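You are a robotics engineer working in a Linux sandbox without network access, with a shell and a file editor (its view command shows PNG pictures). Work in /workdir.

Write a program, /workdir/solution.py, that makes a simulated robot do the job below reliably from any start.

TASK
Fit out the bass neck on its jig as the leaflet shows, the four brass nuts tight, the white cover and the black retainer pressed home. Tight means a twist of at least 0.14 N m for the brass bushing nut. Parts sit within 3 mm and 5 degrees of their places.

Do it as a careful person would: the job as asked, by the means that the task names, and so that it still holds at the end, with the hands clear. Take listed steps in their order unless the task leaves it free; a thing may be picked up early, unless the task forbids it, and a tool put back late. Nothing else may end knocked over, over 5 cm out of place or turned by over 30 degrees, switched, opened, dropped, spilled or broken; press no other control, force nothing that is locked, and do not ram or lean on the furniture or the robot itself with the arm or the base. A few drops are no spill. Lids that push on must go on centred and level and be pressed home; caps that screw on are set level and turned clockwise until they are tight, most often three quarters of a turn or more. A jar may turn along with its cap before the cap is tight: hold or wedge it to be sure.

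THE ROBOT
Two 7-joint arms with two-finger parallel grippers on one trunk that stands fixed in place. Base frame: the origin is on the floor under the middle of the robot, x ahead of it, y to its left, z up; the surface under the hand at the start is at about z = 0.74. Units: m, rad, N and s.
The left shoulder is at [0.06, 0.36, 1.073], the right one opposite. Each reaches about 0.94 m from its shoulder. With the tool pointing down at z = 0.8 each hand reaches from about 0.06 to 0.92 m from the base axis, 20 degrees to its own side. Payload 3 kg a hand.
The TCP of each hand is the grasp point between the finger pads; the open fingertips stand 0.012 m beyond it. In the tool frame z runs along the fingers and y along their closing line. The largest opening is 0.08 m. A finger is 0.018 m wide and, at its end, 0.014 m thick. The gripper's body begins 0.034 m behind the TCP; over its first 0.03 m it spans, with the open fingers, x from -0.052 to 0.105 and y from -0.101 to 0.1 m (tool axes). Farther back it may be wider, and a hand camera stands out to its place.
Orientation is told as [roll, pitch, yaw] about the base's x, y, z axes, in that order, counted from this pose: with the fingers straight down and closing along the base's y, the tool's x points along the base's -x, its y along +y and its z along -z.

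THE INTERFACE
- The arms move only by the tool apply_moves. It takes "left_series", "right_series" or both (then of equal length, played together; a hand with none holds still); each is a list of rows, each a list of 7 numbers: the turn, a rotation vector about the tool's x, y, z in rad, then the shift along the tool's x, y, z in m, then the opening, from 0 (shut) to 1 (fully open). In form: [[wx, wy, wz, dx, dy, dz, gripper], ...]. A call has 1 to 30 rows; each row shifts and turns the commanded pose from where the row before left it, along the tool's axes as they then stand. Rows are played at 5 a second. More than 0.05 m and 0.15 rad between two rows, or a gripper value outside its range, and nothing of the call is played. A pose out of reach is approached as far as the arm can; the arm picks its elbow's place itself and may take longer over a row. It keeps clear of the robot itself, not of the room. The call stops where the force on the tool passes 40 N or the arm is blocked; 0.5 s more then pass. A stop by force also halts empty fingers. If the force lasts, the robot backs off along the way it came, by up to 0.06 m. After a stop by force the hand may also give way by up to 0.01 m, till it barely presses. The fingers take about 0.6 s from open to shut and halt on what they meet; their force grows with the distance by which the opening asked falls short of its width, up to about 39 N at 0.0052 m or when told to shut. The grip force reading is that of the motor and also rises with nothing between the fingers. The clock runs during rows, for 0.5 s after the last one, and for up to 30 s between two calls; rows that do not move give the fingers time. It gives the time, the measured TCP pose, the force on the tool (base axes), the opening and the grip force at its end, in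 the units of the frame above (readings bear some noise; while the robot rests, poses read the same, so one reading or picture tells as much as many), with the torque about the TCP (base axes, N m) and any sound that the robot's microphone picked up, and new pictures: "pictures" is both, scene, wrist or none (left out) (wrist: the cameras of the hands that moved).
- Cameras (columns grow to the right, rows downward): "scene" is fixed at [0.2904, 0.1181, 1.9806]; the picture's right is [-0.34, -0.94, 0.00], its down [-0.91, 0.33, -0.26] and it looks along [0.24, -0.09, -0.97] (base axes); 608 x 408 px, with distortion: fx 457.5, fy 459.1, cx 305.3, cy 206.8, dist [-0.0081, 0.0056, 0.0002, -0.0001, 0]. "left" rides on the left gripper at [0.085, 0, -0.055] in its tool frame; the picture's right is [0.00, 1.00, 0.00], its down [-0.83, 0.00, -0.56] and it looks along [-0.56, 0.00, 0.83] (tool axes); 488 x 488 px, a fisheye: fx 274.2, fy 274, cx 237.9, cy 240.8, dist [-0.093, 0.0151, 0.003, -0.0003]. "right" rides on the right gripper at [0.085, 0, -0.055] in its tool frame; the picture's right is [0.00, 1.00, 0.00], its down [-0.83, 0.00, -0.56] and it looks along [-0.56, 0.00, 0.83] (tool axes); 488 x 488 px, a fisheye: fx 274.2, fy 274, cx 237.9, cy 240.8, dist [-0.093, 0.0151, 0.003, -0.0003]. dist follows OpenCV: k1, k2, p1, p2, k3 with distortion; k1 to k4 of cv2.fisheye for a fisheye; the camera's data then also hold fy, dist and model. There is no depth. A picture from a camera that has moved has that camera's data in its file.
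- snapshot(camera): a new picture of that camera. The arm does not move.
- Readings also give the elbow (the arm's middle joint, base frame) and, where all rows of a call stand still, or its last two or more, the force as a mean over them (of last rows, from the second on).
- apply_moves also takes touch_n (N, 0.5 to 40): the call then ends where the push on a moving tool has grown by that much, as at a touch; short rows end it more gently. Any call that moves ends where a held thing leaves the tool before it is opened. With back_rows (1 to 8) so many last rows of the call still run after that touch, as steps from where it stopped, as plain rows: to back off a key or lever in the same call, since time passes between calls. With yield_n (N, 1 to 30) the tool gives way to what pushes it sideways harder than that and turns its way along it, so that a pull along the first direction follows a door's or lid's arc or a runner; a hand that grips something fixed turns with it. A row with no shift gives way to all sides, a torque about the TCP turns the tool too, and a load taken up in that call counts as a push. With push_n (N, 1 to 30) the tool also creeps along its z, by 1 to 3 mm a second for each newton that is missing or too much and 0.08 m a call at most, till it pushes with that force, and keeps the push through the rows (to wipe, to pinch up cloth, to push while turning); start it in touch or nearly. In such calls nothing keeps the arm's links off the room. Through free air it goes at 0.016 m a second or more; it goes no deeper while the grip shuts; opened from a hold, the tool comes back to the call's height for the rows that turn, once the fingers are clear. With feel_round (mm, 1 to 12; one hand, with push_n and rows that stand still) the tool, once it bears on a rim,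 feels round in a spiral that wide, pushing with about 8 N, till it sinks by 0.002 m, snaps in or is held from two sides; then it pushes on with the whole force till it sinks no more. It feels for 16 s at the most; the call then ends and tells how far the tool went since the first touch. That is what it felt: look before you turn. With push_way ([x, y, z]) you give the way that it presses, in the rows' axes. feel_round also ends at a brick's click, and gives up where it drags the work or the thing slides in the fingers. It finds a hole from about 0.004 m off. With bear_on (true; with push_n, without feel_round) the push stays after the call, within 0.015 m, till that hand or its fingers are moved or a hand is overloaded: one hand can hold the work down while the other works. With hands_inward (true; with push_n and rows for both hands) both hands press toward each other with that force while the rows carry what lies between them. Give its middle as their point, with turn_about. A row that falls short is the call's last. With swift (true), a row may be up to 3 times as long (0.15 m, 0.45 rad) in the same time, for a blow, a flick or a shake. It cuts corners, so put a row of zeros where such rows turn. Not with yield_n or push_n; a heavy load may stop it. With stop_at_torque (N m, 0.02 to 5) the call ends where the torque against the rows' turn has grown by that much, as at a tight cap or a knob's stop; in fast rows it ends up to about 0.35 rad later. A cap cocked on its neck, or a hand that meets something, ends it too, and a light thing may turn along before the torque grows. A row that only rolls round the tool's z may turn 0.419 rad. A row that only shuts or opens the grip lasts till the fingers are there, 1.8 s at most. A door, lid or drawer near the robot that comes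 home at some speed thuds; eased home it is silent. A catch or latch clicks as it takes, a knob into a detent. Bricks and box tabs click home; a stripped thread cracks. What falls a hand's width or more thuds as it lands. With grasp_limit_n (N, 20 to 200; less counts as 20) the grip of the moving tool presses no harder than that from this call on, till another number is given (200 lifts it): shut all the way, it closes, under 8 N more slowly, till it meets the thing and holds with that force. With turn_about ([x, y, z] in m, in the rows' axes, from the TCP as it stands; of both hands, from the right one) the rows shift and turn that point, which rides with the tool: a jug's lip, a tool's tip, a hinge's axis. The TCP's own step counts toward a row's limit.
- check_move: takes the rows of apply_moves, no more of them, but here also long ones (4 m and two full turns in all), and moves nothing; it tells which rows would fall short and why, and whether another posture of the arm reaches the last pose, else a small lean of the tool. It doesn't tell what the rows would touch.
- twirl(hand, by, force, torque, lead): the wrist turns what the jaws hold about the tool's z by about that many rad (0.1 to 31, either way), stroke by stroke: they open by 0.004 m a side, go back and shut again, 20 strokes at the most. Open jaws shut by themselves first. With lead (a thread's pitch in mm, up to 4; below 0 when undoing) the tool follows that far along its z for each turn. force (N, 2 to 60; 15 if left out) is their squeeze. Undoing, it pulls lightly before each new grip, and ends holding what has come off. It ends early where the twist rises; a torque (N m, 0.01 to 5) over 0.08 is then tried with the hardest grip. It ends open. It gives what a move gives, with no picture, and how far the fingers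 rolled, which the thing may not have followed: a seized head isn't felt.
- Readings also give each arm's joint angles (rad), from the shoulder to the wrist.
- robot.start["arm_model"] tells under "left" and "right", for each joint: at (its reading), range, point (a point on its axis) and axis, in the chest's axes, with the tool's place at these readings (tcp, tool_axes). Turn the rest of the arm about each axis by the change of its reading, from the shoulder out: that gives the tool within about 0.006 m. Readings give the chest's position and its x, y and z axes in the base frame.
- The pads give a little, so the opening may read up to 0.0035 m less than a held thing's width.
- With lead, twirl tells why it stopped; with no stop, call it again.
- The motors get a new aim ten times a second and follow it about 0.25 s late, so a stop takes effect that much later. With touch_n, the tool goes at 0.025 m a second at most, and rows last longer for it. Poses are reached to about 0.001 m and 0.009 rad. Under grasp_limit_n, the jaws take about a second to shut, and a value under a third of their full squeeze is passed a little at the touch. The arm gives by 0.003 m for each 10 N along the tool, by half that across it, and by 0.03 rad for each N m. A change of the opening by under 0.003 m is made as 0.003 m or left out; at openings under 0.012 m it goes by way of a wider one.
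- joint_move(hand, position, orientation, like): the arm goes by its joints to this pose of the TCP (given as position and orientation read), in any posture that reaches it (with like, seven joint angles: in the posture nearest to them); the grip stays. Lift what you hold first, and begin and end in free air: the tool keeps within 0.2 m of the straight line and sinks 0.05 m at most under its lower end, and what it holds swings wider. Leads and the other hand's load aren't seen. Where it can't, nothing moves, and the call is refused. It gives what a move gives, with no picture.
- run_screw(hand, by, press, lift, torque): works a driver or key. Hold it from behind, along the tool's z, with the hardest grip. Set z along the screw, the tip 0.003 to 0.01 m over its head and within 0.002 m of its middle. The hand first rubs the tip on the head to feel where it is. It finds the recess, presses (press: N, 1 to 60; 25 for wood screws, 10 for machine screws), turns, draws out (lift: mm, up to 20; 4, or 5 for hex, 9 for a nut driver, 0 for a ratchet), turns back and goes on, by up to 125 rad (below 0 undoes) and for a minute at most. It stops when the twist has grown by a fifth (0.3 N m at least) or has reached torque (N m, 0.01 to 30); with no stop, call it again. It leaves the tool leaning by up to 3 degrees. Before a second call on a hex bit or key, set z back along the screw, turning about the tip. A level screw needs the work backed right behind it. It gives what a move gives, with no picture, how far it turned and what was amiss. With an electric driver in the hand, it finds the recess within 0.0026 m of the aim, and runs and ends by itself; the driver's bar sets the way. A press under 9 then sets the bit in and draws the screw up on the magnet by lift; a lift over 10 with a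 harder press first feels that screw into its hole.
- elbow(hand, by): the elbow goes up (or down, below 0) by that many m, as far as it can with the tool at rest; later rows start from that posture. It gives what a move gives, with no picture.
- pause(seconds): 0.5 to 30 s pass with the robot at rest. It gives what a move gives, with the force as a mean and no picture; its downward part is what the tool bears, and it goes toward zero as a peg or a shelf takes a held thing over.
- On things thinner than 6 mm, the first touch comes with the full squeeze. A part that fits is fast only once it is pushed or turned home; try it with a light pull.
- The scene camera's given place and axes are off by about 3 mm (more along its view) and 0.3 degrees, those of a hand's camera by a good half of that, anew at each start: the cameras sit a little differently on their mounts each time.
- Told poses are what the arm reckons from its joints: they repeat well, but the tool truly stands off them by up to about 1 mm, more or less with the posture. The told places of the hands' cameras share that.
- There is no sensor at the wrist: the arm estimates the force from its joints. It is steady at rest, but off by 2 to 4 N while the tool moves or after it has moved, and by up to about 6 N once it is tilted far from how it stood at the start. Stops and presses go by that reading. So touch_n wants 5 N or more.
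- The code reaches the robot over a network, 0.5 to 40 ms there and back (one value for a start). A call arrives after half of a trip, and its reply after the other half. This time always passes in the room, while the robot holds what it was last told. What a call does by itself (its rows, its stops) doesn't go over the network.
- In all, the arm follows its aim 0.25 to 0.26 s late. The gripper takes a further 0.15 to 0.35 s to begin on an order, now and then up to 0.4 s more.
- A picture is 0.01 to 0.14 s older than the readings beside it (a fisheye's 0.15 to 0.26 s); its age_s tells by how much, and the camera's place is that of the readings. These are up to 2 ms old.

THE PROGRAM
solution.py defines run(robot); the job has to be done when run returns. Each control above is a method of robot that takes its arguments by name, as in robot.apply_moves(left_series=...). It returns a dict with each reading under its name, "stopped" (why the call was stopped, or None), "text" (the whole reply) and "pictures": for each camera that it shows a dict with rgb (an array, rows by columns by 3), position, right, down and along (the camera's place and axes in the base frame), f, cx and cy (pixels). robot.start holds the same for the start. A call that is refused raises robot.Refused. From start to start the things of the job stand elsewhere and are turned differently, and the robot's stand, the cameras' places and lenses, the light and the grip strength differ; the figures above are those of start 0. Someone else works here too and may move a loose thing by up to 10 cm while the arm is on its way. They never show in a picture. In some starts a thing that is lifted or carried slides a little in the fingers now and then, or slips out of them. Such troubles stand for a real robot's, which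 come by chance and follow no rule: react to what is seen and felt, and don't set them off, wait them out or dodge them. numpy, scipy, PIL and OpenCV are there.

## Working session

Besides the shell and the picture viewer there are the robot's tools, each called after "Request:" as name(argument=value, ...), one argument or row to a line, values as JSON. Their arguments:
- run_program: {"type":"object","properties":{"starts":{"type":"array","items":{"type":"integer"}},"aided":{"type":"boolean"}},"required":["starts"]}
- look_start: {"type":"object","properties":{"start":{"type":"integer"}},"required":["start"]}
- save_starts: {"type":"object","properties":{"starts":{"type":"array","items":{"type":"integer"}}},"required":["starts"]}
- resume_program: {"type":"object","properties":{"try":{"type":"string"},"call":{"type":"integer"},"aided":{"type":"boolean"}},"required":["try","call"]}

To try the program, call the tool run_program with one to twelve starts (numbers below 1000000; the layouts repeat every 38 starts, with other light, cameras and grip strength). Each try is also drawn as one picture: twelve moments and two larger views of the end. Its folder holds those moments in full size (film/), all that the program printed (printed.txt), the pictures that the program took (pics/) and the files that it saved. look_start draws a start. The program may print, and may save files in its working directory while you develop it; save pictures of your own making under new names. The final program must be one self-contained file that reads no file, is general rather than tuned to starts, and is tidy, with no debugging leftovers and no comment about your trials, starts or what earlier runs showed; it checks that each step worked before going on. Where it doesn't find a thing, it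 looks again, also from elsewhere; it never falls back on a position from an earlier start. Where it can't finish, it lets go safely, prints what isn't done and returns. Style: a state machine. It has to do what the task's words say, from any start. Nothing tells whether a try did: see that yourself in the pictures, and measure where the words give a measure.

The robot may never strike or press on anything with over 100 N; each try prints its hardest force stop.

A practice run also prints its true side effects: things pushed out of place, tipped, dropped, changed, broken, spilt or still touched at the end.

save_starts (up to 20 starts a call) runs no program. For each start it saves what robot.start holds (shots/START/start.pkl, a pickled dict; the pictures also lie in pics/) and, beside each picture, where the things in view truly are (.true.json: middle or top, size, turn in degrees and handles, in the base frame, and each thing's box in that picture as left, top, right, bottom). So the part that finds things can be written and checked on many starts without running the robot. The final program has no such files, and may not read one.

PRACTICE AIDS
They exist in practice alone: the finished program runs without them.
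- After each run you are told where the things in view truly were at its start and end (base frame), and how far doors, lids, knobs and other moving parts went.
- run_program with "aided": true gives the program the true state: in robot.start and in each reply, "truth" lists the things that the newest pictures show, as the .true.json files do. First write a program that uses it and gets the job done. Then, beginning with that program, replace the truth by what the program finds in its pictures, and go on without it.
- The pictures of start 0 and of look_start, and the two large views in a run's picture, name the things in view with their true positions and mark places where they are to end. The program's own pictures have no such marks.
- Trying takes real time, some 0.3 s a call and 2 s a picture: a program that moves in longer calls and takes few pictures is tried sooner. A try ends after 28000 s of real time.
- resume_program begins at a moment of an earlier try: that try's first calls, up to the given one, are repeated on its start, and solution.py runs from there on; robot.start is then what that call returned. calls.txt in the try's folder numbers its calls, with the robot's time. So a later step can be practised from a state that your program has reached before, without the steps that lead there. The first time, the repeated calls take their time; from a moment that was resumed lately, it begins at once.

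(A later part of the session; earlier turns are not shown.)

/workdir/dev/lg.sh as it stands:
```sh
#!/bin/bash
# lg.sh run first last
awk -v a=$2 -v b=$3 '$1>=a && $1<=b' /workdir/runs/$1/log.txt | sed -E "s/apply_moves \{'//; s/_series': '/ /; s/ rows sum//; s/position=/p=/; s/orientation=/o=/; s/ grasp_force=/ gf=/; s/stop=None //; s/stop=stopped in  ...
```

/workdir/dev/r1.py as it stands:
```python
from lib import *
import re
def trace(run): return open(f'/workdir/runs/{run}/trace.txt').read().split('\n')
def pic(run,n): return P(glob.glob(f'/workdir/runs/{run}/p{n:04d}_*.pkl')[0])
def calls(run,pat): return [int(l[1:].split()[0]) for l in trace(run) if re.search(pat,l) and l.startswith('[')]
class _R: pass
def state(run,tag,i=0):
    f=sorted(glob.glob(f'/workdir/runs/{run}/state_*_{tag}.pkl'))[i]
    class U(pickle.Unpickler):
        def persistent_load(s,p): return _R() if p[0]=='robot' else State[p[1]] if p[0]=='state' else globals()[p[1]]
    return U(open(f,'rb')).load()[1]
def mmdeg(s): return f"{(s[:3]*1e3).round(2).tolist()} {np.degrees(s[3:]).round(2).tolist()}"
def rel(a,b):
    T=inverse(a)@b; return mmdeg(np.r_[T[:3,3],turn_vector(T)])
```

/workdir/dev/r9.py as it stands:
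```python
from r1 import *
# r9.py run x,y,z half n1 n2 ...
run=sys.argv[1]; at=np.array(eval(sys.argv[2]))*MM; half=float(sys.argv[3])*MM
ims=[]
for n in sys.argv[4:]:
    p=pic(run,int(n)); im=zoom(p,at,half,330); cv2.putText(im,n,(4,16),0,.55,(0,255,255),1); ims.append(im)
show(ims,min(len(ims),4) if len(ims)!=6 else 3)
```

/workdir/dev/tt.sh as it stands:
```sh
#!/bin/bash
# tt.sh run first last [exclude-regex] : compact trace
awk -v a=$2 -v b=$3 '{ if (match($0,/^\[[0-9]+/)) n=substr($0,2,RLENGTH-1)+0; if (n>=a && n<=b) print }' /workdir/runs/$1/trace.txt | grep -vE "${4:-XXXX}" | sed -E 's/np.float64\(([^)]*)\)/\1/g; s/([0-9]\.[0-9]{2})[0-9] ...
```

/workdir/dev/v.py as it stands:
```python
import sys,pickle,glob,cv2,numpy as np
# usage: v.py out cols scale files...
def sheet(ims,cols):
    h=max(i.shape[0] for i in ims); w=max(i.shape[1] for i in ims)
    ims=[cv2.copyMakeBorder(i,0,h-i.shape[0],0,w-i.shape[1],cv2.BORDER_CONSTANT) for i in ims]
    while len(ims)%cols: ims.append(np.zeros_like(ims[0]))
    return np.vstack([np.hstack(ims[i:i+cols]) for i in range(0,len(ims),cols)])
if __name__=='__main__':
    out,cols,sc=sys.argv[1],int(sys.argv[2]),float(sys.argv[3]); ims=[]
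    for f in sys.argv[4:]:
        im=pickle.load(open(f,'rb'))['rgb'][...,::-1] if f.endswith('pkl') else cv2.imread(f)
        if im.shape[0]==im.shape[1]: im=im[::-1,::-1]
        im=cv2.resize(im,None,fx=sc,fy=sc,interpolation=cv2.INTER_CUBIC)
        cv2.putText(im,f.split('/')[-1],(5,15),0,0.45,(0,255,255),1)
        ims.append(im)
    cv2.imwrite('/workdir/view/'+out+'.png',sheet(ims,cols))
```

```bash
cd /workdir && dev/tt.sh 023_start20 0 1100 'inhand|  sure|anchor|seen_in|grasp w|insert|STATE|neck ' 200 | grep -E "cove|CLEAR|COVER|DRAG|push" | cut -c1-190 | head -90
```

```text
[37] found in 29s [('mach' [543 -384 767] 0.66 0) ('mach' [454 -297 767] 0.65 0) ('mach' [576 -121 767] 0.59 0) ('mach' [763 -111 767] 0.56 0) ('cove' [738 -31 745] 0.74 0) ('bone' [500 -219
[56] DRAG cover right 0.7 lean 11 by [ 21. -12. 0.]
[63] push 5 {} went [18.4 -11.8 -4.4] z 758.8 F [-1.3 -0.6 0.3] []
[69] examine cover [756.16 -42.64 739.99] [-0 -0 117.97] -> ['[738.14 -33.14 740.45] [18.88 31.99 115.51]']
CLEAR: the nut has slipped out of the fingers
CLEAR: the MH has slipped out of the fingers
CLEAR: the MH has slipped out of the fingers
CLEAR: a washer is nowhere to be seen
CLEAR: the retainer has slipped out of the fingers
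[265] push 8 {'feel_round': 3} went [-1 -1.7 -5.2] z 798.7 F [-0.4 -0.4 1.9] ['it sank and bears again or is held from two sides; the com']
[285] push 8 {'feel_round': 3} went [-0.1 -1.9 -5.2] z 798.2 F [1.2 1.5 0.5] ['it sank and bears again or is held from two sides; the com']
[300] push 8 {'feel_round': 3} went [-1.1 -0.9 -5.4] z 798.5 F [0 0.6 2] ['it sank and bears again or is held from two sides; the com']
[371] push 8 {'feel_round': 3} went [-0.2 -0.5 -4] z 797.3 F [0.5 0 1.7] ['it sank and bears again or is held from two sides; the com']
[518] DRAG washer right 3.2 lean 11 by [-46. 12. 0.]
[525] push 5 {} went [-46.1 12 -0.2] z 754.1 F [1.1 -1.4 6] []
[698] push 8 {'feel_round': 2} went [1 -3 -3.2] z 823.6 F [-6.6 -5.4 10] []
[730] push 15 {'feel_round': 2} went [0 2.4 -5.9] z 816.5 F [1.8 -1.6 0.7] ['it sank and bears again or is held from two sides; the comm']
[748] push 22 {} went [0.8 -0.4 -1.2] z 822.9 F [-5 2.3 20.9] ['heard: snap']
COVER: no grip serves for the part as it lies
[763] examine cover [738.14 -33.14 740.45] [18.88 31.99 115.51] -> ['[738.4 -33.33 740.67] [18.9 31.97 115.43]']
COVER: no grip serves for the part as it lies
[782] examine cover [738.4 -33.33 740.67] [18.9 31.97 115.43] -> ['[738.48 -33.27 740.67] [18.97 31.9 115.15]']
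COVER: no grip serves for the part as it lies
[801] examine cover [738.48 -33.27 740.67] [18.97 31.9 115.15] -> ['[738.54 -33.3 740.73] [18.92 31.96 115.38]']
[814] search_near [ 0.741 -0.032 0.745] missing {'cover': 1}
[820] search_near [0.764 0.005 0.776] missing {'cover': 1}
[827] found in 13s [('cove' [588 -103 768] 0.49 32)]
[831] examine cover [585.68 -104.26 763.5] [-36.6 7.08 -107.61] -> []
[831] search_near [ 0.764 -0.225 0.776] missing {'cover': 1}
[837] found in 14s [('cove' [664 150 817] 0.43 43)]
[841] examine cover [663.79 146.31 813.67] [-42.76 7.03 15.92] -> []
[841] search_near [0.534 0.005 0.776] missing {'cover': 1}
[848] found in 14s [('cove' [663 99 816] 0.45 31)]
[852] examine cover [662.88 101.91 811.66] [-0.08 48 -173.29] -> []
[852] found in 20s [('cove' [669 284 817] 0.43 42)]
[856] examine cover [669.03 280.62 813.14] [-3.7 62.51 161.56] -> []
[856] search_near [0.764 0.225 0.776] missing {'cover': 1}
[862] search_near [ 0.534 -0.225 0.776] missing {'cover': 1}
[868] search_near [0.534 0.225 0.776] missing {'cover': 1}
[875] search_near [ 0.764 -0.455 0.776] missing {'cover': 1}
[881] search_near [ 0.534 -0.455 0.776] missing {'cover': 1}
[888] found in 14s [('cove' [675 537 816] 0.45 31)]
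[892] examine cover [675.05 534.36 811.64] [-30.93 1.78 -6.43] -> []
[892] search_near [0.764 0.445 0.776] missing {'cover': 1}
[898] found in 11s [('cove' [664 282 816] 0.51 31)]
[902] examine cover [664 284.51 811.66] [30.96 -0.04 -0.16] -> []
[902] found in 18s [('cove' [657 506 820] 0.49 77)]
[906] examine cover [656.48 511.22 818.89] [76.45 10.97 -14.04] -> []
[906] search_near [0.534 0.445 0.776] missing {'cover': 1}
COVER: a cover is nowhere to be seen
[914] found in 1s [('cove' [740 -32 745] 0.72 31)]
[918] examine cover [737.79 -33.11 740.68] [18.98 31.88 115.09] -> ['[738.01 -33.33 740.63] [18.89 31.99 115.51]']
COVER: no grip serves for the part as it lies
[937] examine cover [738.01 -33.33 740.63] [18.89 31.99 115.51] -> ['[738.61 -33.36 740.71] [18.93 31.94 115.32]']
COVER: no grip serves for the part as it lies
[956] examine cover [738.61 -33.36 740.71] [18.93 31.94 115.32] -> ['[738.45 -33.38 740.68] [18.86 32.02 115.61]']
[969] found in 12s [('cove' [597 -20 750] 0.44 29)]
[973] examine cover [598.2 -18.36 745.18] [7.07 -29.85 66.08] -> []
[973] search_near [ 0.741 -0.032 0.745] missing {'cover': 1}
[979] found in 10s [('cove' [722 -126 766] 0.44 27)]
[983] examine cover [721.12 -124.45 761.55] [26.78 -15.66 107.96] -> []
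[983] search_near [0.764 0.005 0.776] missing {'cover': 1}
[990] found in 13s [('cove' [622 -116 804] 0.43 31)]
[994] examine cover [624.61 -116.7 799.48] [-25.09 -22.79 82.28] -> []
[994] search_near [ 0.764 -0.225 0.776] missing {'cover': 1}
[1000] found in 12s [('cove' [664 150 818] 0.43 43)]
[1004] examine cover [664.15 146.17 814.07] [-42.62 8.49 19.8] -> []
[1004] found in 17s [('cove' [597 -45 767] 0.44 29)]
[1008] examine cover [594.56 -45.58 762.43] [-5.76 28.49 4.26] -> []
[1008] search_near [0.534 0.005 0.776] missing {'cover': 1}
[1015] found in 14s [('cove' [668 58 824] 0.53 31)]
[1019] examine cover [668.27 60.56 820.14] [25.59 -21 77.43] -> ['[667.01 48.29 812.77] [2.79 47.83 -164.72]']
[1019] DRAG cover left 0.6 lean 0 by [-21. 12. 0.]
[1024] push 5 {} went [-20.1 12.4 -8.2] z 829.1 F [-0.1 -2.3 0.9] []
[1030] examine cover [646.49 60.27 812.75] [5.04 55.22 -163.25] -> []
[1036] found in 12s [('cove' [778 -27 745] 0.44 31)]
[1040] examine cover [777.79 -24.07 740.77] [30.94 -1.45 -5.23] -> []
[1040] found in 16s [('cove' [701 -61 808] 0.43 19)]
[1044] examine cover [700.41 -59.78 803.5] [17.9 -15.64 121.9] -> []
[1044] search_near [0.646 0.057 0.817] missing {'cover': 1}
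[1050] search_near [0.534 0.005 0.776] missing {'cover': 1}
[1056] search_near [0.764 0.005 0.776] missing {'cover': 1}
[1062] search_near [0.534 0.225 0.776] missing {'cover': 1}
[1068] search_near [0.764 0.225 0.776] missing {'cover': 1}
[1074] search_near [ 0.534 -0.225 0.776] missing {'cover': 1}
[1081] search_near [ 0.764 -0.225 0.776] missing {'cover': 1}
[1088] found in 12s [('cove' [656 544 819] 0.48 70)]
[1092] examine cover [655.89 538.94 817.54] [-68.53 15.84 22.25] -> []
[1092] found in 15s [('cove' [674 302 818] 0.53 14)]
[1096] examine cover [674.33 300.86 812.84] [7.42 -19.48 -173.96] -> ['[664.68 290.38 824.91] [-104.55 24.47 17.7]']
```

```bash
cd /workdir; dev/tt.sh 023_start20 50 80 'XXX' 200; dev/lg.sh 023_start20 57 66 240;  ls runs/023_start20/p00[56]*.pkl runs/023_start20/p07[56]*.pkl | xargs -n1 basename | tr '\n' ' '; cd dev; python3 r9.py 023_start20 738,-33,748 45 59 65 67 69 761 763
```

```text
[51] examine bone nut [499.87 -219.39 739.88] [-0 -0 40.68] -> ['[499.82 -219.17 740] [-0 -0 40.89]']
[55] examine retainer [669.26 -178.17 761.51] [146.84 -1 1.99] -> ['[669.29 -178.23 762.36] [147.18 3.51 0.31]']
[56] STATE CLEAR real 277
[56] DRAG cover right 0.7 lean 11 by [ 21. -12. 0.]
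[58] sure cover [-2.89 0.39 0.01] [0 -0 -2.13] s=0.61 n=99
[63] push 5 {} went [18.4 -11.8 -4.4] z 758.8 F [-1.3 -0.6 0.3] []
[69] examine cover [756.16 -42.64 739.99] [-0 -0 117.97] -> ['[738.14 -33.14 740.45] [18.88 31.99 115.51]']
[69] MOVE nut [705 -237 752] spot right>right cost 1.1 lean 0,0 w21 p1.1
[71] sure nut [-0.71 0.37 0] [0 -0 -1.7] s=0.43 n=127
[74] grasp w 0.0182 want 0.0212 miss [-0.21 0 -0.26]
[78] DROPPED nut row 8 of 14 at [513 -353 809]
CLEAR: the nut has slipped out of the fingers
[79] STATE RECOVER real 345
57 t=148.4 right 12 [0.0532 -0.2998 1.0438 -0.1528 0.0025 0.0188] g=0.000'} -> p=[0.742 -0.0301 0.8084] o=[0.0 -0.197 0.519] F=[-1.8 -0.1 1.4] T=[-0.16 -0.15 -0.04] w=0.0 gf=29.7 j=[0.288 0.915 0.197 1.44 -0.23 0.609 0.054] :: 
58 t=149.2 right 1 [0.0 0.0 0.0 0.0 0.0 0.0] g=0.000'} -> p=[0.7421 -0.0303 0.8086] o=[0.0 -0.197 0.519] F=[-2.0 -0.2 1.2] T=[-0.15 -0.19 -0.03] w=0.0 gf=29.3 j=[0.288 0.915 0.199 1.442 -0.232 0.609 0.052] :: 
59 t=150.2 right 2 [0.0024 -0.0002 0.0091 0.0047 0.0006 0.0366] g=0.000'} -> p=[0.7448 -0.0282 0.7726] o=[0.0 -0.199 0.509] F=[0.4 -1.3 0.6] T=[0.02 0.08 0.01] w=0.0 gf=29.6 j=[0.302 0.998 0.182 1.389 -0.237 0.574 0.065] :: 
60 t=151.3 right 3 [0.0003 0.0001 -0.0012 0.0023 0.0003 0.01] g=0.000' 'touch_n': 5} -> p=[0.7445 -0.0287 0.764] o=[0.0 -0.202 0.51] F=[0.4 -1.0 3.3] T=[-0.12 0.08 0.08] w=0.0 gf=29.6 j=[0.305 1.014 0.178 1.384 -0.239 0.562 0.066] :: 
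61 t=152.1 right 1 [0.0004 0.0013 -0.0009 0.0002 0.0004 0.0008] g=0.000' 'touch_n': 5} -> p=[0.7445 -0.0286 0.764] o=[0.0 -0.202 0.51] F=[0.5 -1.1 5.4] T=[-0.13 0.06 0.06] w=0.0 gf=30.1 j=[0.305 1.014 0.178 1.384 -0.239 0.56 0.066] :: 
62 t=152.8 right 1 [0.0004 0.0013 -0.0009 0.0003 0.0004 0.0008] g=0.000' 'touch_n': 5} -> p=[0.7453 -0.0282 0.7638] o=[-0.002 -0.202 0.51] F=[1.1 -2.8 6.5] T=[-0.11 0.08 0.06] w=0.0 gf=29.6 j=[0.307 1.016 0.176 1.381 -0.239 0.562 0.066] :: 
63 t=154.2 right 4 [-0.0 0.0 0.0 -0.012 -0.0206 0.0025] g=0.000' 'push_n': 5 } -> p=[0.7637 -0.04 0.7594] o=[-0.005 -0.196 0.513] F=[-1.3 -0.6 0.3] T=[-0.14 -0.07 -0.08] w=0.0 gf=29.7 j=[0.29 1.068 0.178 1.29 -0.234 0.607 0.028] :: 
64 t=155.4 right 3 [0.0 0.0 0.0 -0.0082 -0.0001 -0.0412] g=0.000'} -> p=[0.7642 -0.0402 0.8019] o=[-0.007 -0.197 0.513] F=[-0.7 -1.1 0.5] T=[-0.01 -0.04 -0.01] w=0.0 gf=29.5 j=[0.281 0.979 0.188 1.337 -0.225 0.649 0.026] :: 
65 t=156.2 right 1 [0.0 0.0 0.0 0.0 0.0 0.0] g=0.000'} -> p=[0.7642 -0.0402 0.8018] o=[-0.007 -0.197 0.513] F=[-0.7 -0.9 0.1] T=[-0.01 -0.05 -0.02] w=0.0 gf=29.9 j=[0.281 0.979 0.188 1.337 -0.225 0.649 0.026] :: 
66 t=159.6 right 13 [-0.0797 0.2927 -1.5739 -0.0008 0.0103 -0.0131] g=1.000'} -> p=[0.7533 -0.036 0.8144] o=[-0.002 0.1 2.093] F=[0.3 -0.2 0.7] T=[0.01 -0.02 -0.12] w=0.0799 gf=0.1 j=[0.208 1.065 0.396 1.134 -0.524 1.028 -1.4] :: 
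p0051_right.pkl p0053_right.pkl p0055_right.pkl p0058_right.pkl p0065_right.pkl p0067_right.pkl p0069_right.pkl p0750_left.pkl p0755_left.pkl p0757_left.pkl p0759_left.pkl p0761_left.pkl p0763_left.pkl p0765_left.pkl p0767_left.pkl p0769_left.pkl Traceback (most recent call last):
  File "/workdir/dev/r9.py", line 6, in <module>
    p=pic(run,int(n)); im=zoom(p,at,half,330); cv2.putText(im,n,(4,16),0,.55,(0,255,255),1); ims.append(im)
  File "/workdir/dev/r1.py", line 4, in pic
    def pic(run,n): return P(glob.glob(f'/workdir/runs/{run}/p{n:04d}_*.pkl')[0])
                             ~~~~~~~~~~~~~~~~~~~~~~~~~~~~~~~~~~~~~~~~~~~~~~~~^^^
IndexError: list index out of range
```

View /workdir/view/a.png

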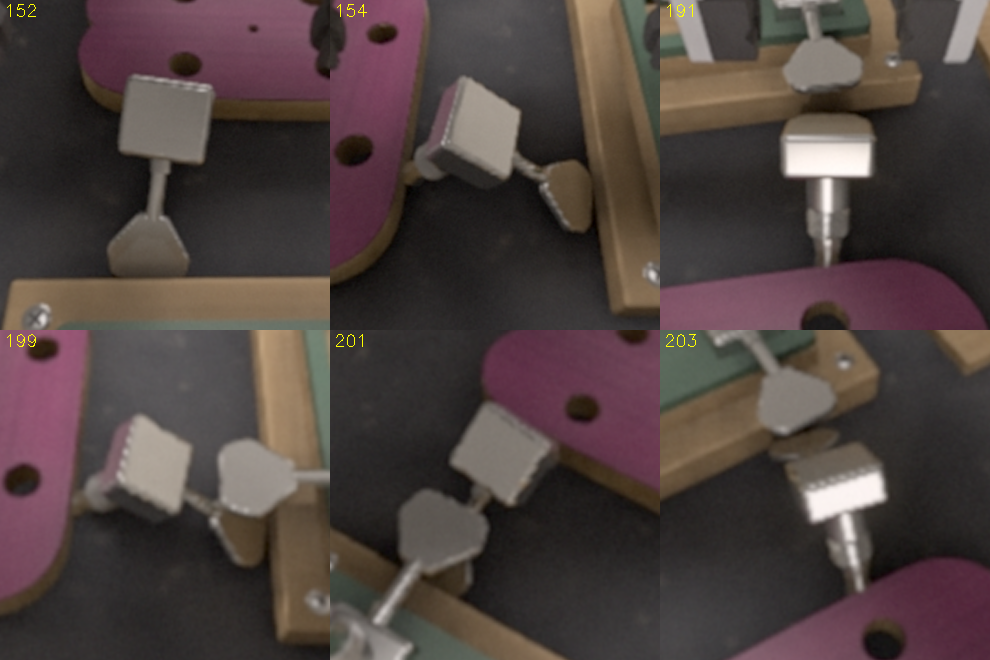

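```bash
cd /workdir/dev; python3 r9.py 023_start20 738,-33,748 45 58 65 67 69 761 763; cat ../src/d_hand.py
```

```text
# ---------------------------------------------------------------- the robot

class Trouble(Exception):
    """A step did not work out."""


class Rig:
    """The robot with its two hands and its newest readings."""

    def __init__(self, robot):
        self.robot, self.reading = robot, robot.start
        self.left, self.right = Hand(self, "left"), Hand(self, "right")
        self.hands = (self.right, self.left)

    def other(self, hand):
        return self.left if hand is self.right else self.right

    def play(self, series, pictures="none", **options):
        """Plays each hand's rows; tells whether they ran to their end."""
        length = max(len(rows) for rows in series.values())
        for first in range(0, length, 30):
            last = min(first + 30, length)
            parts = {hand.side + "_series": (rows + [[0.0] * 6 + rows[-1][6:]] * length)[first:last]
                     for hand, rows in series.items()}
            self.reading = self.robot.apply_moves(pictures=pictures if last == length else "none", **parts, **options)
            if self.reading["stopped"] or "out of reach" in self.reading["text"]:
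                for hand in series:
                    hand.aim = hand.pose
                return False
        return True

    def go(self, targets, speed=0.24, rest=0, **options):
        """Moves the hands to their targets together; tells whether they got there without a stop."""
        count = max(hand.rows_needed(hand.aim, target, speed) for hand, target in targets.items())
        series = {hand: hand.rows(hand.aim, target, count) + [hand.row()] * rest for hand, target in targets.items()}
        return self.play(series, **options) and all([hand.arrive(target) for hand, target in targets.items()])


class Hand:
    """One arm with its gripper and camera.

    aim is the pose that its motors are taken to aim at. mount is how its camera truly sits, bias how far the tool's
    reading is off from what the camera's place tells, and offset brings that place into accord with the other hand's.
    """

    def __init__(self, rig, side):
        self.rig, self.side, self.sign = rig, side, 1 if side == "left" else -1
        self.shoulder = np.array([0.06, 0.36 * self.sign, 1.073])
        self.parking = pose([0.38, 0.55 * self.sign, 1.05], pointing())
        self.mount, self.bias, self.offset, self.tint = np.eye(4), np.zeros(6), np.zeros(3), None
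        self.aim, self.opening, self.easy_posture = self.pose, self.width, list(self.read("joint angles"))

    def read(self, name):
        return self.rig.reading[f"{self.side}_{name}"]

    @property
    def pose(self):
        axes = Rotation.from_euler("xyz", self.read("orientation")).as_matrix() @ FINGERS_DOWN
        return nudged(pose(self.read("position"), axes), self.bias)

    @property
    def width(self):
        return self.read("width")

    @property
    def last_joint(self):
        return self.read("joint angles")[6]

    @property
    def is_parked(self):
        return gap(self.aim, self.parking)[0] < 20 * MM

    def bearing(self, tools):
        return np.arctan2(tools[..., 1, 3] - self.shoulder[1], tools[..., 0, 3] - self.shoulder[0])

    def wrist(self, tools):
        """How far the last joint stands from the middle of its range at these poses."""
        return wrap(yaw_of(tools[..., :3, :3] @ FINGERS_DOWN) - self.bearing(tools) + self.sign * math.pi / 4)

    def spare_reach(self, tools):
        """How much farther the arm could stretch at these poses."""
        way = tools[..., :3, 2]
        arm = tools[..., :3, 3] - 0.21 * way - self.shoulder
        return 0.719 - np.hypot((arm * way).sum(-1), np.linalg.norm(np.cross(arm, way), axis=-1) - 0.088)

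    def strain(self, tools):
        """How awkward these poses are for the arm; infinite where it cannot take them."""
        lean, bearing, spare = np.arccos(np.clip(-tools[..., 2, 2], -1, 1)), self.bearing(tools), self.spare_reach(tools)
        sideways = tools[..., 1, 2] * np.cos(bearing) - tools[..., 0, 2] * np.sin(bearing)
        wrist = np.abs(self.wrist(tools)) + 0.8 * np.abs(sideways)
        cost = 1.5 * lean + 0.05 * wrist + np.maximum(wrist - 2, 0) + np.maximum(1 - spare / (30 * MM), 0)
        return np.where((lean < 1.1) & (wrist < 2.65) & (spare > 6 * MM), cost, np.inf)

    def drawn_in(self, tool, by):
        """The pose, moved level toward the shoulder."""
        return shifted(tool, by * unit((self.shoulder - tool[:3, 3]) * [1, 1, 0]))

    def swing(self, start, end):
        """The turn from one pose to the other: about the vertical, the way that the wrist allows, and the rest."""
        yaw = self.wrist(end) - self.wrist(start) + self.bearing(end) - self.bearing(start)
        return yaw, turn_vector(start[:3, :3].T @ turn(-UP * yaw) @ end[:3, :3])

    def rows_needed(self, start, end, speed):
        yaw, rest = self.swing(start, end)
        return max(1, math.ceil(gap(start, end)[0] * 5 / speed), math.ceil((abs(yaw) + np.linalg.norm(rest)) / 0.145))

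    def between(self, start, end, count):
        """The poses that cut the way from start to end into so many steps."""
        yaw, rest = self.swing(start, end)
        return [pose(start[:3, 3] + share * (end - start)[:3, 3], turn(UP * yaw * share) @ start[:3, :3] @ turn(rest * share))
                for share in np.linspace(0, 1, count + 1)]

    def row(self, roll=0.0, ahead=0.0):
        return [0.0, 0.0, float(roll), 0.0, 0.0, float(ahead), float(np.clip(self.opening / 0.08, 0, 1))]

    def rows(self, start, end, count):
        steps = [inverse(a) @ b for a, b in itertools.pairwise(self.between(start, end, count))]
        return [turn_vector(step).tolist() + step[:3, 3].tolist() + self.row()[6:] for step in steps]

    def arrive(self, target):
        """Takes in where the tool has come to rest; tells whether that is at the target."""
        far, turned = gap(self.pose, target)
        near = far < 8 * MM and turned < 0.08
        self.aim = nudged(target, 0.4 * step_between(target, self.pose)) if near else self.pose
        return near

    def go(self, target, speed=0.24, **options):
        return self.rig.go({self: target}, speed, **options)

    def follow(self, stations, speed=0.24, rest=0, **options):
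        """Moves through several poses in one go, with a short halt at each corner."""
        rows = []
        for start, end in itertools.pairwise([self.aim] + stations):
            rows += [self.row()] * bool(rows) + self.rows(start, end, self.rows_needed(start, end, speed))
        return self.rig.play({self: rows + [self.row()] * rest}, **options) and self.arrive(stations[-1])

    def land(self, target, tolerance):
        """Comes to the target, anew if need be, till the tool stands within the tolerance sideways."""
        arrived = self.go(target, 0.08, rest=1)
        for _ in range(5):
            miss = step_between(target, self.pose)
            if not arrived or np.linalg.norm(miss[:2]) < tolerance and np.linalg.norm(miss[3:]) < 0.012:
                break
            arrived = self.follow([shifted(target, np.array([1.5, 1.5, 3]) * MM), target], rest=1)
        return arrived

    def ease_to(self, target, force=7):
        """Moves gently till the tool is at the target or bears on something; tells how far short it is held up."""
        way = unit((target - self.pose)[:3, 3])
        for _ in range(3):
            before = self.pose
            free = self.go(target, 0.025, touch_n=force)
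            short, gone = (target - self.pose)[:3, 3] @ way, gap(self.pose, before)[0]
            if short < 0.6 * MM or not free and min(short, gone) < 2.5 * MM:
                break
        return 0.0 if free else short

    def push_down(self, force, rows, **options):
        """Plays the rows while pressing straight down with that force."""
        self.rig.play({self: rows}, push_n=force, push_way=(-self.pose[2, :3]).tolist(), **options)
        self.aim = self.pose

    def roll(self, angle, step, ahead=0.0, **options):
        """Turns the last joint (clockwise seen from the wrist) in rows of that step; tells whether nothing stopped it."""
        count = max(1, math.ceil(abs(angle) / step))
        done = self.rig.play({self: [self.row(angle / count, ahead / count)] * count}, **options)
        self.aim = self.pose
        return done

    def unwind(self):
        """Takes the arm by its joints to the parking place, in a posture like the one it began with."""
        self.rig.reading = self.rig.robot.joint_move(hand=self.side, position=self.parking[:3, 3].tolist(),
                                                     orientation=[0.0, 0.0, 0.0], like=self.easy_posture)
        self.aim = self.pose

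    def set_opening(self, width, **options):
        self.opening = width
        return self.rig.play({self: [self.row()]}, **options)

    def look(self):
        """A picture of the hand's camera, whose told place also shows how far the tool's reading is off."""
        self.rig.play({self: [self.row()]}, pictures="wrist")
        shot = self.rig.reading["pictures"][self.side]
        self.tint = table_tint(shot["rgb"]) if self.tint is None else self.tint
        picture = Picture(shot, self.width, self.mount, self.offset, self.tint)
        change = step_between(self.pose, picture.tool)
        self.bias, self.aim = self.bias + change, nudged(self.aim, change)
        return picture


def camera_on(spot, distance, yaw=0.0, pitch=0.0):
    """The tool's pose at which its camera looks straight at the spot."""
    axes = pointing(yaw, pitch)
    return pose(spot - axes @ (CAMERA_SEAT[:3, 3] + distance * CAMERA_SEAT[:3, 2]), axes)
```

View /workdir/view/a.png

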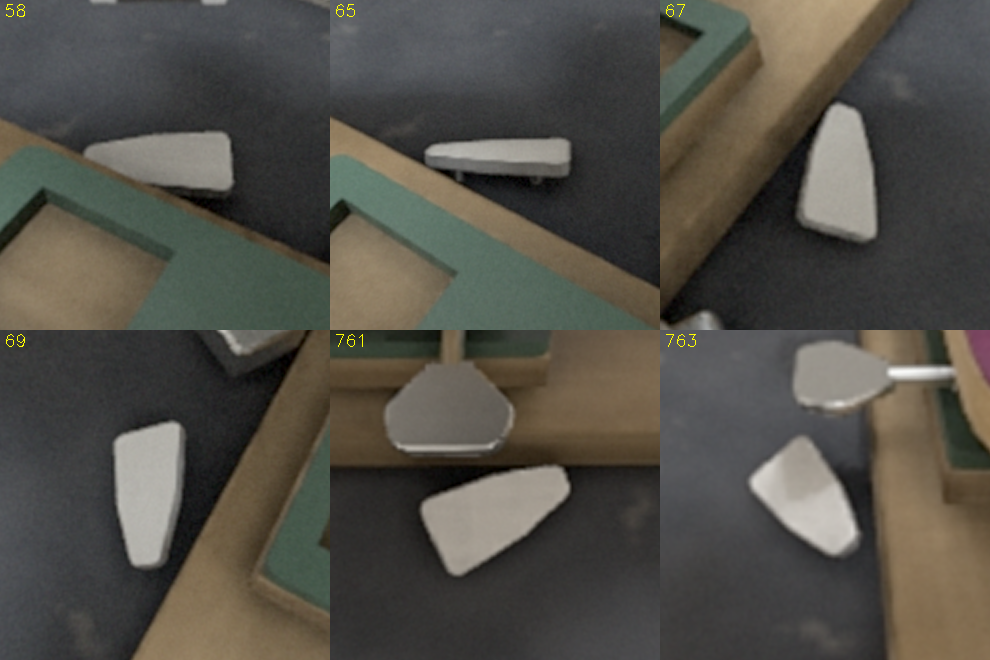

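```bash
cd /workdir && dev/tt.sh 023_start1 190 900 'inhand|  sure|anchor|seen_in|grasp w|STATE|neck |found in [0-9]+s \[\]' 200 | grep -vE "MH|nut" | cut -c1-170 | head -130
```

```text
[191] insert True off [0.06 0 0.61] [-0.26 -0.19 0.08]
[205] insert True off [-0.15 -0.21 0.2] [0.01 0.07 0.03]
[246] MOVE washer [628 -221 754] seat right>right cost 1.0 lean 5,20 w23 p0.3
[255] DROPPED washer row 9 of 11 at [689 39 846]
WASHERS: the washer has slipped out of the fingers
[264] search_near [0.689 0.039 0.846] missing {'washer': 1}
[270] TRUTH [([625 -77 757] -90 0) ([625 -129 757] -90 0) ([626 -169 753] -96 24) ([682 -22 741] -113 180)]
[271] MOVE washer [625 -130 757] seat right>right cost 1.1 lean 16,15 w23 p0.3
[280] DROPPED washer row 4 of 8 at [671 -9 826]
WASHERS: the washer has slipped out of the fingers
[289] found in 3s [('wash' [682 -23 741] 0.75 0) ('wash' [653 -59 748] 0.53 180)]
[293] examine washer [652.61 -59.05 748.67] [-159.06 -83.87 0.33] -> ['[652.38 -58.9 748.08] [-0 -0 0.31]']
[293] search_near [ 0.671 -0.009 0.826] missing {}
[299] TRUTH [([625 -77 757] -90 0) ([652 -58 749] -59 0) ([626 -169 753] -96 24) ([682 -22 741] -113 180)]
[300] MOVE washer [626 -78 757] seat right>right cost 1.3 lean 5,5 w23 p0.0
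[313] insert True off [0.02 -0.27 -0.88] [0.07 -0.03 -0.01]
[316] MOVE washer [626 -169 754] seat right>right cost 1.6 lean 4,25 w23 p0.3
[332] insert True off [0.2 0.21 0.22] [-0.09 -0.27 -0.37]
[335] MOVE washer [652 -59 749] seat right>right cost 3.1 lean 5,5 w23 p2.8
[348] insert True off [-0.21 -0.43 -2.01] [-0.19 0.11 -0.18]
WASHERS: no grip serves for the part as it lies
[363] examine washer [681.98 -23.12 739.98] [-0 -0 0.34] -> ['[681.87 -23.05 740.02] [-0 -0 0.1]']
[363] search_near [ 0.682 -0.023 0.741] missing {}
[369] TRUTH [([689 40 800] -39 0) ([689 105 800] -39 0) ([641 41 800] -106 0) ([682 -22 741] -113 180)]
WASHERS: no grip serves for the part as it lies
[382] examine washer [681.87 -23.05 740.02] [-0 -0 0.1] -> ['[681.9 -23.02 740.06] [-0 -0 -0.11]']
[382] search_near [ 0.682 -0.023 0.741] missing {}
[388] TRUTH [([689 40 800] -39 0) ([689 105 800] -39 0) ([641 41 800] -106 0) ([682 -22 741] -113 180)]
WASHERS: no grip serves for the part as it lies
[401] examine washer [681.9 -23.02 740.06] [-0 -0 -0.11] -> ['[682.05 -23.08 740.05] [-0 -0 -0.09]']
[401] search_near [ 0.682 -0.023 0.741] missing {}
[407] TRUTH [([689 40 800] -39 0) ([689 105 800] -39 0) ([641 41 800] -106 0) ([682 -22 741] -113 180)]
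[414] search_near [ 0.682 -0.023 0.741] missing {'washer': 1}
[420] found in 3s [('wash' [728 86 747] 0.43 108)]
[424] examine washer [728.58 85.62 747.1] [-7.28 -107.65 4.26] -> []
[424] search_near [ 0.765 -0.078 0.776] missing {'washer': 1}
[430] search_near [ 0.535 -0.078 0.776] missing {'washer': 1}
[437] found in 3s [('wash' [669 266 818] 0.45 39)]
[442] examine washer [669.46 265.42 817.01] [-39.1 0 0.23] -> ['[665.64 273.99 821.25] [-80.66 -74.12 -59.76]']
[442] search_near [0.765 0.152 0.776] missing {}
[442] MOVE washer [666 275 821] seat left>right cost 2.4 lean 33,0 w23 p0.3
WASHERS: the fingers did not shut on the washer as they should
[456] found in 3s [('wash' [677 376 817] 0.45 53)]
[460] examine washer [677.19 375.33 816.9] [-52.79 0.16 -0.24] -> []
[460] search_near [0.666 0.275 0.821] missing {'washer': 1}
[466] TRUTH [([689 40 800] -39 0) ([689 105 800] -39 0) ([641 41 800] -106 0) ([682 -22 741] -113 180)]
[473] found in 4s [('wash' [605 292 749] 0.61 84)]
[477] examine washer [605.48 291.51 749.15] [6.93 -83.75 -7.27] -> []
[477] found in 1s [('wash' [678 317 818] 0.65 50)]
[481] examine washer [678.4 317.3 817.37] [49.92 -0.61 0.03] -> []
[481] found in 5s [('wash' [675 491 817] 0.46 42)]
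[485] examine washer [674.93 490.65 816.59] [-41.96 0.11 0.71] -> ['[665.08 499.77 820.56] [-70.56 -86.17 -70.51]']
[485] search_near [0.677 0.376 0.817] missing {}
[485] MOVE washer [665 501 820] seat left>right cost 2.5 lean 34,0 w23 p0.3
WASHERS: the fingers did not shut on the washer as they should
[499] found in 3s [('wash' [670 626 816] 0.49 47)]
[503] examine washer [670.33 625.22 815.98] [-47.09 0.66 -0.16] -> []
[503] search_near [0.665 0.501 0.82 ] missing {'washer': 1}
[509] TRUTH [([689 40 800] -39 0) ([689 105 800] -39 0) ([641 41 800] -106 0) ([682 -22 741] -113 180)]
[516] found in 4s [('wash' [606 638 770] 0.72 86)]
[520] examine washer [607.11 637.84 770.27] [-9.39 -85.79 10.23] -> ['[605.59 634.23 750.91] [0.03 -85.86 -0.42]']
[520] search_near [0.67 0.626 0.816] missing {}
[520] DRAG washer left 1.1 lean 11 by [-46. 13. 0.]
WASHERS: the washer is not where it was
[522] GIVEN UP washer
[542] found in 3s [('bras' [448 -29 744] 0.61 0)]
[546] search_near [ 0.447 -0.028 0.838] missing {}
[552] TRUTH [([822 -157 744] -180 0) ([812 -281 744] -40 0) ([567 -199 744] -23 0) ([447 -28 744] 99 0)]
[573] found in 1s [('bras' [780 -109 750] 0.62 90)]
[579] search_near [ 0.773 -0.083 0.843] missing {}
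[585] TRUTH [([780 -108 750] -139 90) ([812 -281 744] -40 0) ([567 -199 744] -23 0) ([447 -28 744] 99 0)]
[596] insert True off [-0.23 0.1 -1.02] [0.17 0.07 0.06]
[611] insert True off [0.15 0.85 -1.06] [0.09 0.09 0.11]
[630] insert True off [-0.18 0.15 -0.59] [0.07 -0.2 0.05]
[664] insert True off [-0.3 0.49 -0.74] [-0.02 0.01 0.18]
[694] found in 1s [('bone' [496 -119 745] 0.7 180)]
[700] search_near [ 0.61 -0.092 0.846] missing {}
[706] TRUTH [([496 -118 746] -139 180)]
[733] insert True off [0.56 -0.02 0.56] [0.15 -0.07 -0.27]
[737] MOVE retainer [551 -15 750] seat right>right cost 0.0 lean 0,0 w19 p0.0
[747] DROPPED retainer row 6 of 8 at [665 71 843]
RETAINER: the retainer has slipped out of the fingers
[756] found in 5s [('reta' [560 42 750] 0.53 180)]
[760] examine retainer [559.65 42.48 759.48] [180 0.67 0] -> ['[559.77 42.47 759.56] [180 -0.21 0]']
[760] search_near [0.665 0.071 0.843] missing {}
[766] TRUTH [([560 43 750] 41 180)]
[767] MOVE retainer [560 42 750] seat left>right cost 1.3 lean 0,0 w5 p0.8
[795] push 15 {'feel_round': 2} went [1.5 -2.1 -4.9] z 818.7 F [3.8 0.8 8.2] []
[795] insert False off [2.01 -1.75 2.79] [-0.08 -0.51 2.1]
[804] push 15 {'feel_round': 2} went [0.3 5.6 -7.5] z 812.4 F [-0.3 -1.4 -0.1] ['it sank and bears again or is held from two sides; the com']
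[804] insert True off [-0.13 5.54 -3.57] [-0.73 -0.05 0.31]
RETAINER: the retainer does not lie in its seat as it should
[819] found in 6s [('reta' [664 70 806] 0.52 63)]
[823] examine retainer [661.85 61.3 801.55] [-56.08 -44.26 -91.65] -> ['[662.08 61.37 801.59] [-55.37 -44.76 -90.49]']
[823] search_near [0.665 0.072 0.791] missing {}
[829] TRUTH [([664 71 805] -53 63)]
[830] MOVE retainer [664 70 806] spot left>left cost 2.8 lean 13,50 w19 p0.3
[848] examine retainer [455.92 20.43 741.17] [0.07 -0.03 -89.98] -> ['[455.91 17.27 742.1] [-61.6 -40.02 -100.67]']
[848] MOVE retainer [459 25 747] seat right>right cost 2.0 lean 23,40 w19 p0.3
[861] push 15 {'feel_round': 2} went [-2.8 1.6 -3.3] z 822.0 F [-0.7 -3.7 5.3] []
[861] insert the retainer has slipped out of the fingers off [-2.92 1.88 3.59] [-0.48 0.1 0.06]
RETAINER: the retainer has slipped out of the fingers
[865] TRUTH [([464 22 797] 87 89)]
RECOVER: the retainer has slipped out of the fingers
[868] TRUTH [([463 22 798] 86 89)]
RECOVER: the retainer has slipped out of the fingers
[871] TRUTH [([464 21 798] 86 89)]
RECOVER: the retainer has slipped out of the fingers
[874] TRUTH [([463 22 798] 87 89)]
RECOVER: the retainer has slipped out of the fingers
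[877] TRUTH [([464 22 799] 86 89)]
RECOVER: the retainer has slipped out of the fingers
[877] GIVEN UP retainer
Traceback (most recent call last):
 File "solution.py" line 2520 in run
 job.step()
 ~~~~~~~~^^
 File "solution.py" line 2565 in _step2
 self.free_hands(); self.state=State(self.interrupted+1)
 ~~~~~~~~~~~~~~~^^
 File "solution.py" line 2339 in free_hands
 fitter.rid_of_load()
 ~~~~~~~~~~~~~~~~~~^^
 File "solution.py" line 2013 in rid_of_load
 self.carry(load.tool_for(puts[0].place HOVER))
 ~~~~~~~~~~^^^^^^^^^^^^^^^^^^^^^^^^^^^^^^^^^^^^^
 File "solution.py" line 2553 in _carry2
 return _carry(self,target)
 File "solution.py" line 1885 in carry
 self.check_hold()
```

```bash
cd /workdir && dev/tt.sh 023_start1 767 812 'STATE' 200; dev/tt.sh 023_start1 848 862 'STATE' 200; ls runs/023_start1/p07[6-9]*.pkl runs/023_start1/p08[05]*.pkl| xargs -n1 basename | tr '\n' ' '; cat dev/r1.py dev/r9.py; grep -n "def zoom" -A16 dev/lib.py
```

```text
[767] MOVE retainer [560 42 750] seat left>right cost 1.3 lean 0,0 w5 p0.8
[770] sure retainer [0.36 0.87 0] [0 0 -0.13] s=0.32 n=131
[773] grasp w 0.0036 want 0.0049 miss [0.55 0 0.43]
[778] inhand [-1.5 0 -0.3] [-0.1 -0.6 0] s=0.84/0.84 n=33 0.0036
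[783] grasp w 0.0177 want 0.0188 miss [-0.53 0 0.27]
[789] inhand [-0.6 0 -0.1] [0.1 -0.4 -0] s=0.57/0.57 n=59 0.0177
[795] push 15 {'feel_round': 2} went [1.5 -2.1 -4.9] z 818.7 F [3.8 0.8 8.2] []
[795] insert False off [2.01 -1.75 2.79] [-0.08 -0.51 2.1]
[798] inhand [1.2 0.3 0.3] [-0.1 10.1 -0] s=0.55/0.44 n=62 SLID 0.0177
[804] push 15 {'feel_round': 2} went [0.3 5.6 -7.5] z 812.4 F [-0.3 -1.4 -0.1] ['it sank and bears again or is held from two sides; the com']
[804] insert True off [-0.13 5.54 -3.57] [-0.73 -0.05 0.31]
[807] seen_in retainer 1/1 False s=0.48 n=55 tones [-0.49 0.1 -0.01] off [-5.5 0.3 -3.5] 
[811] seen_in retainer 2/2 False s=0.38 n=109 tones [-0.45 0.12 -0.02] off [-1.2 -0 1.5] 
RETAINER: the retainer does not lie in its seat as it should
[848] examine retainer [455.92 20.43 741.17] [0.07 -0.03 -89.98] -> ['[455.91 17.27 742.1] [-61.6 -40.02 -100.67]']
[848] MOVE retainer [459 25 747] seat right>right cost 2.0 lean 23,40 w19 p0.3
[851] sure retainer [-0.52 0.26 -0] [-0 0 -0.78] s=0.35 n=96
[854] grasp w 0.0179 want 0.0188 miss [0.18 0 -0.24]
[857] inhand [1.1 0.1 -0] [-0.1 0 0] s=0.41/0.31 n=78 SLID 0.0177
[861] push 15 {'feel_round': 2} went [-2.8 1.6 -3.3] z 822.0 F [-0.7 -3.7 5.3] []
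[861] insert the retainer has slipped out of the fingers off [-2.92 1.88 3.59] [-0.48 0.1 0.06]
RETAINER: the retainer has slipped out of the fingers
p0760_right.pkl p0762_right.pkl p0764_right.pkl p0766_right.pkl p0770_left.pkl p0778_left.pkl p0780_right.pkl p0789_right.pkl p0798_right.pkl p0807_right.pkl p0809_right.pkl p0851_right.pkl p0857_right.pkl from lib import *
import re
def trace(run): return open(f'/workdir/runs/{run}/trace.txt').read().split('\n')
def pic(run,n): return P(glob.glob(f'/workdir/runs/{run}/p{n:04d}_*.pkl')[0])
def calls(run,pat): return [int(l[1:].split()[0]) for l in trace(run) if re.search(pat,l) and l.startswith('[')]
class _R: pass
def state(run,tag,i=0):
    f=sorted(glob.glob(f'/workdir/runs/{run}/state_*_{tag}.pkl'))[i]
    class U(pickle.Unpickler):
        def persistent_load(s,p): return _R() if p[0]=='robot' else State[p[1]] if p[0]=='state' else globals()[p[1]]
    return U(open(f,'rb')).load()[1]
def mmdeg(s): return f"{(s[:3]*1e3).round(2).tolist()} {np.degrees(s[3:]).round(2).tolist()}"
def rel(a,b):
    T=inverse(a)@b; return mmdeg(np.r_[T[:3,3],turn_vector(T)])
from r1 import *
# r9.py run x,y,z half n1 n2 ...
run=sys.argv[1]; at=np.array(eval(sys.argv[2]))*MM; half=float(sys.argv[3])*MM
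ims=[]
for n in sys.argv[4:]:
    p=pic(run,int(n)); im=zoom(p,at,half,330); cv2.putText(im,n,(4,16),0,.55,(0,255,255),1); ims.append(im)
show(ims,min(len(ims),4) if len(ims)!=6 else 3)
20:def zoom(p,at,half,n=400,things=(),g=.7,terrain=None):
21-    at=np.array(at,float); a=at-p.eye; d=np.linalg.norm(a); a/=d
22-    r=-p.place[:3,0]; r=unit(r-a*(r@a)); dn=np.cross(a,r)
23-    t=(np.arange(n)+.5)/n*2-1; X,Y=np.meshgrid(t*half,t*half)
24-    im=gam(p.sample(p.project(at+X[...,None]*r+Y[...,None]*dn),how=cv2.INTER_CUBIC)[...,::-1],g).copy()
25-    for S,T in things:
26-        idx,_,_=visible_edges(S,T,p,terrain); Q=apply(T,S.points[idx])-p.eye; Q=Q/(Q@a)[:,None]*d
27-        for q in Q: cv2.circle(im,(int((q@r/half+1)/2*n),int((q@dn/half+1)/2*n)),1,(0,0,255),-1)
28-    return im
29-def ortho(p,T,half,res=0.00025,grid=0.01,g=0.7):
30-    hx,hy=(half,half) if np.isscalar(half) else half
31-    a=np.arange(-hx,hx,res)+res/2; b=np.arange(hy,-hy,-res)-res/2; A,B=np.meshgrid(a,b)
32-    im=gam(p.sample(p.project(apply(T,np.stack([A,B,0*A],-1))),how=cv2.INTER_CUBIC)[...,::-1],g).copy()
33-    if grid:
34-        for x in np.arange(-int(hx/grid),int(hx/grid)+1)*grid:
35-            for y in np.arange(-int(hy/grid),int(hy/grid)+1)*grid:
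36-                cv2.circle(im,(int(round((x+hx)/res-.5)),int(round((hy-y)/res-.5))),3 if abs(x)+abs(y)<1e-9 else 1,(0,255,255),-1)
```

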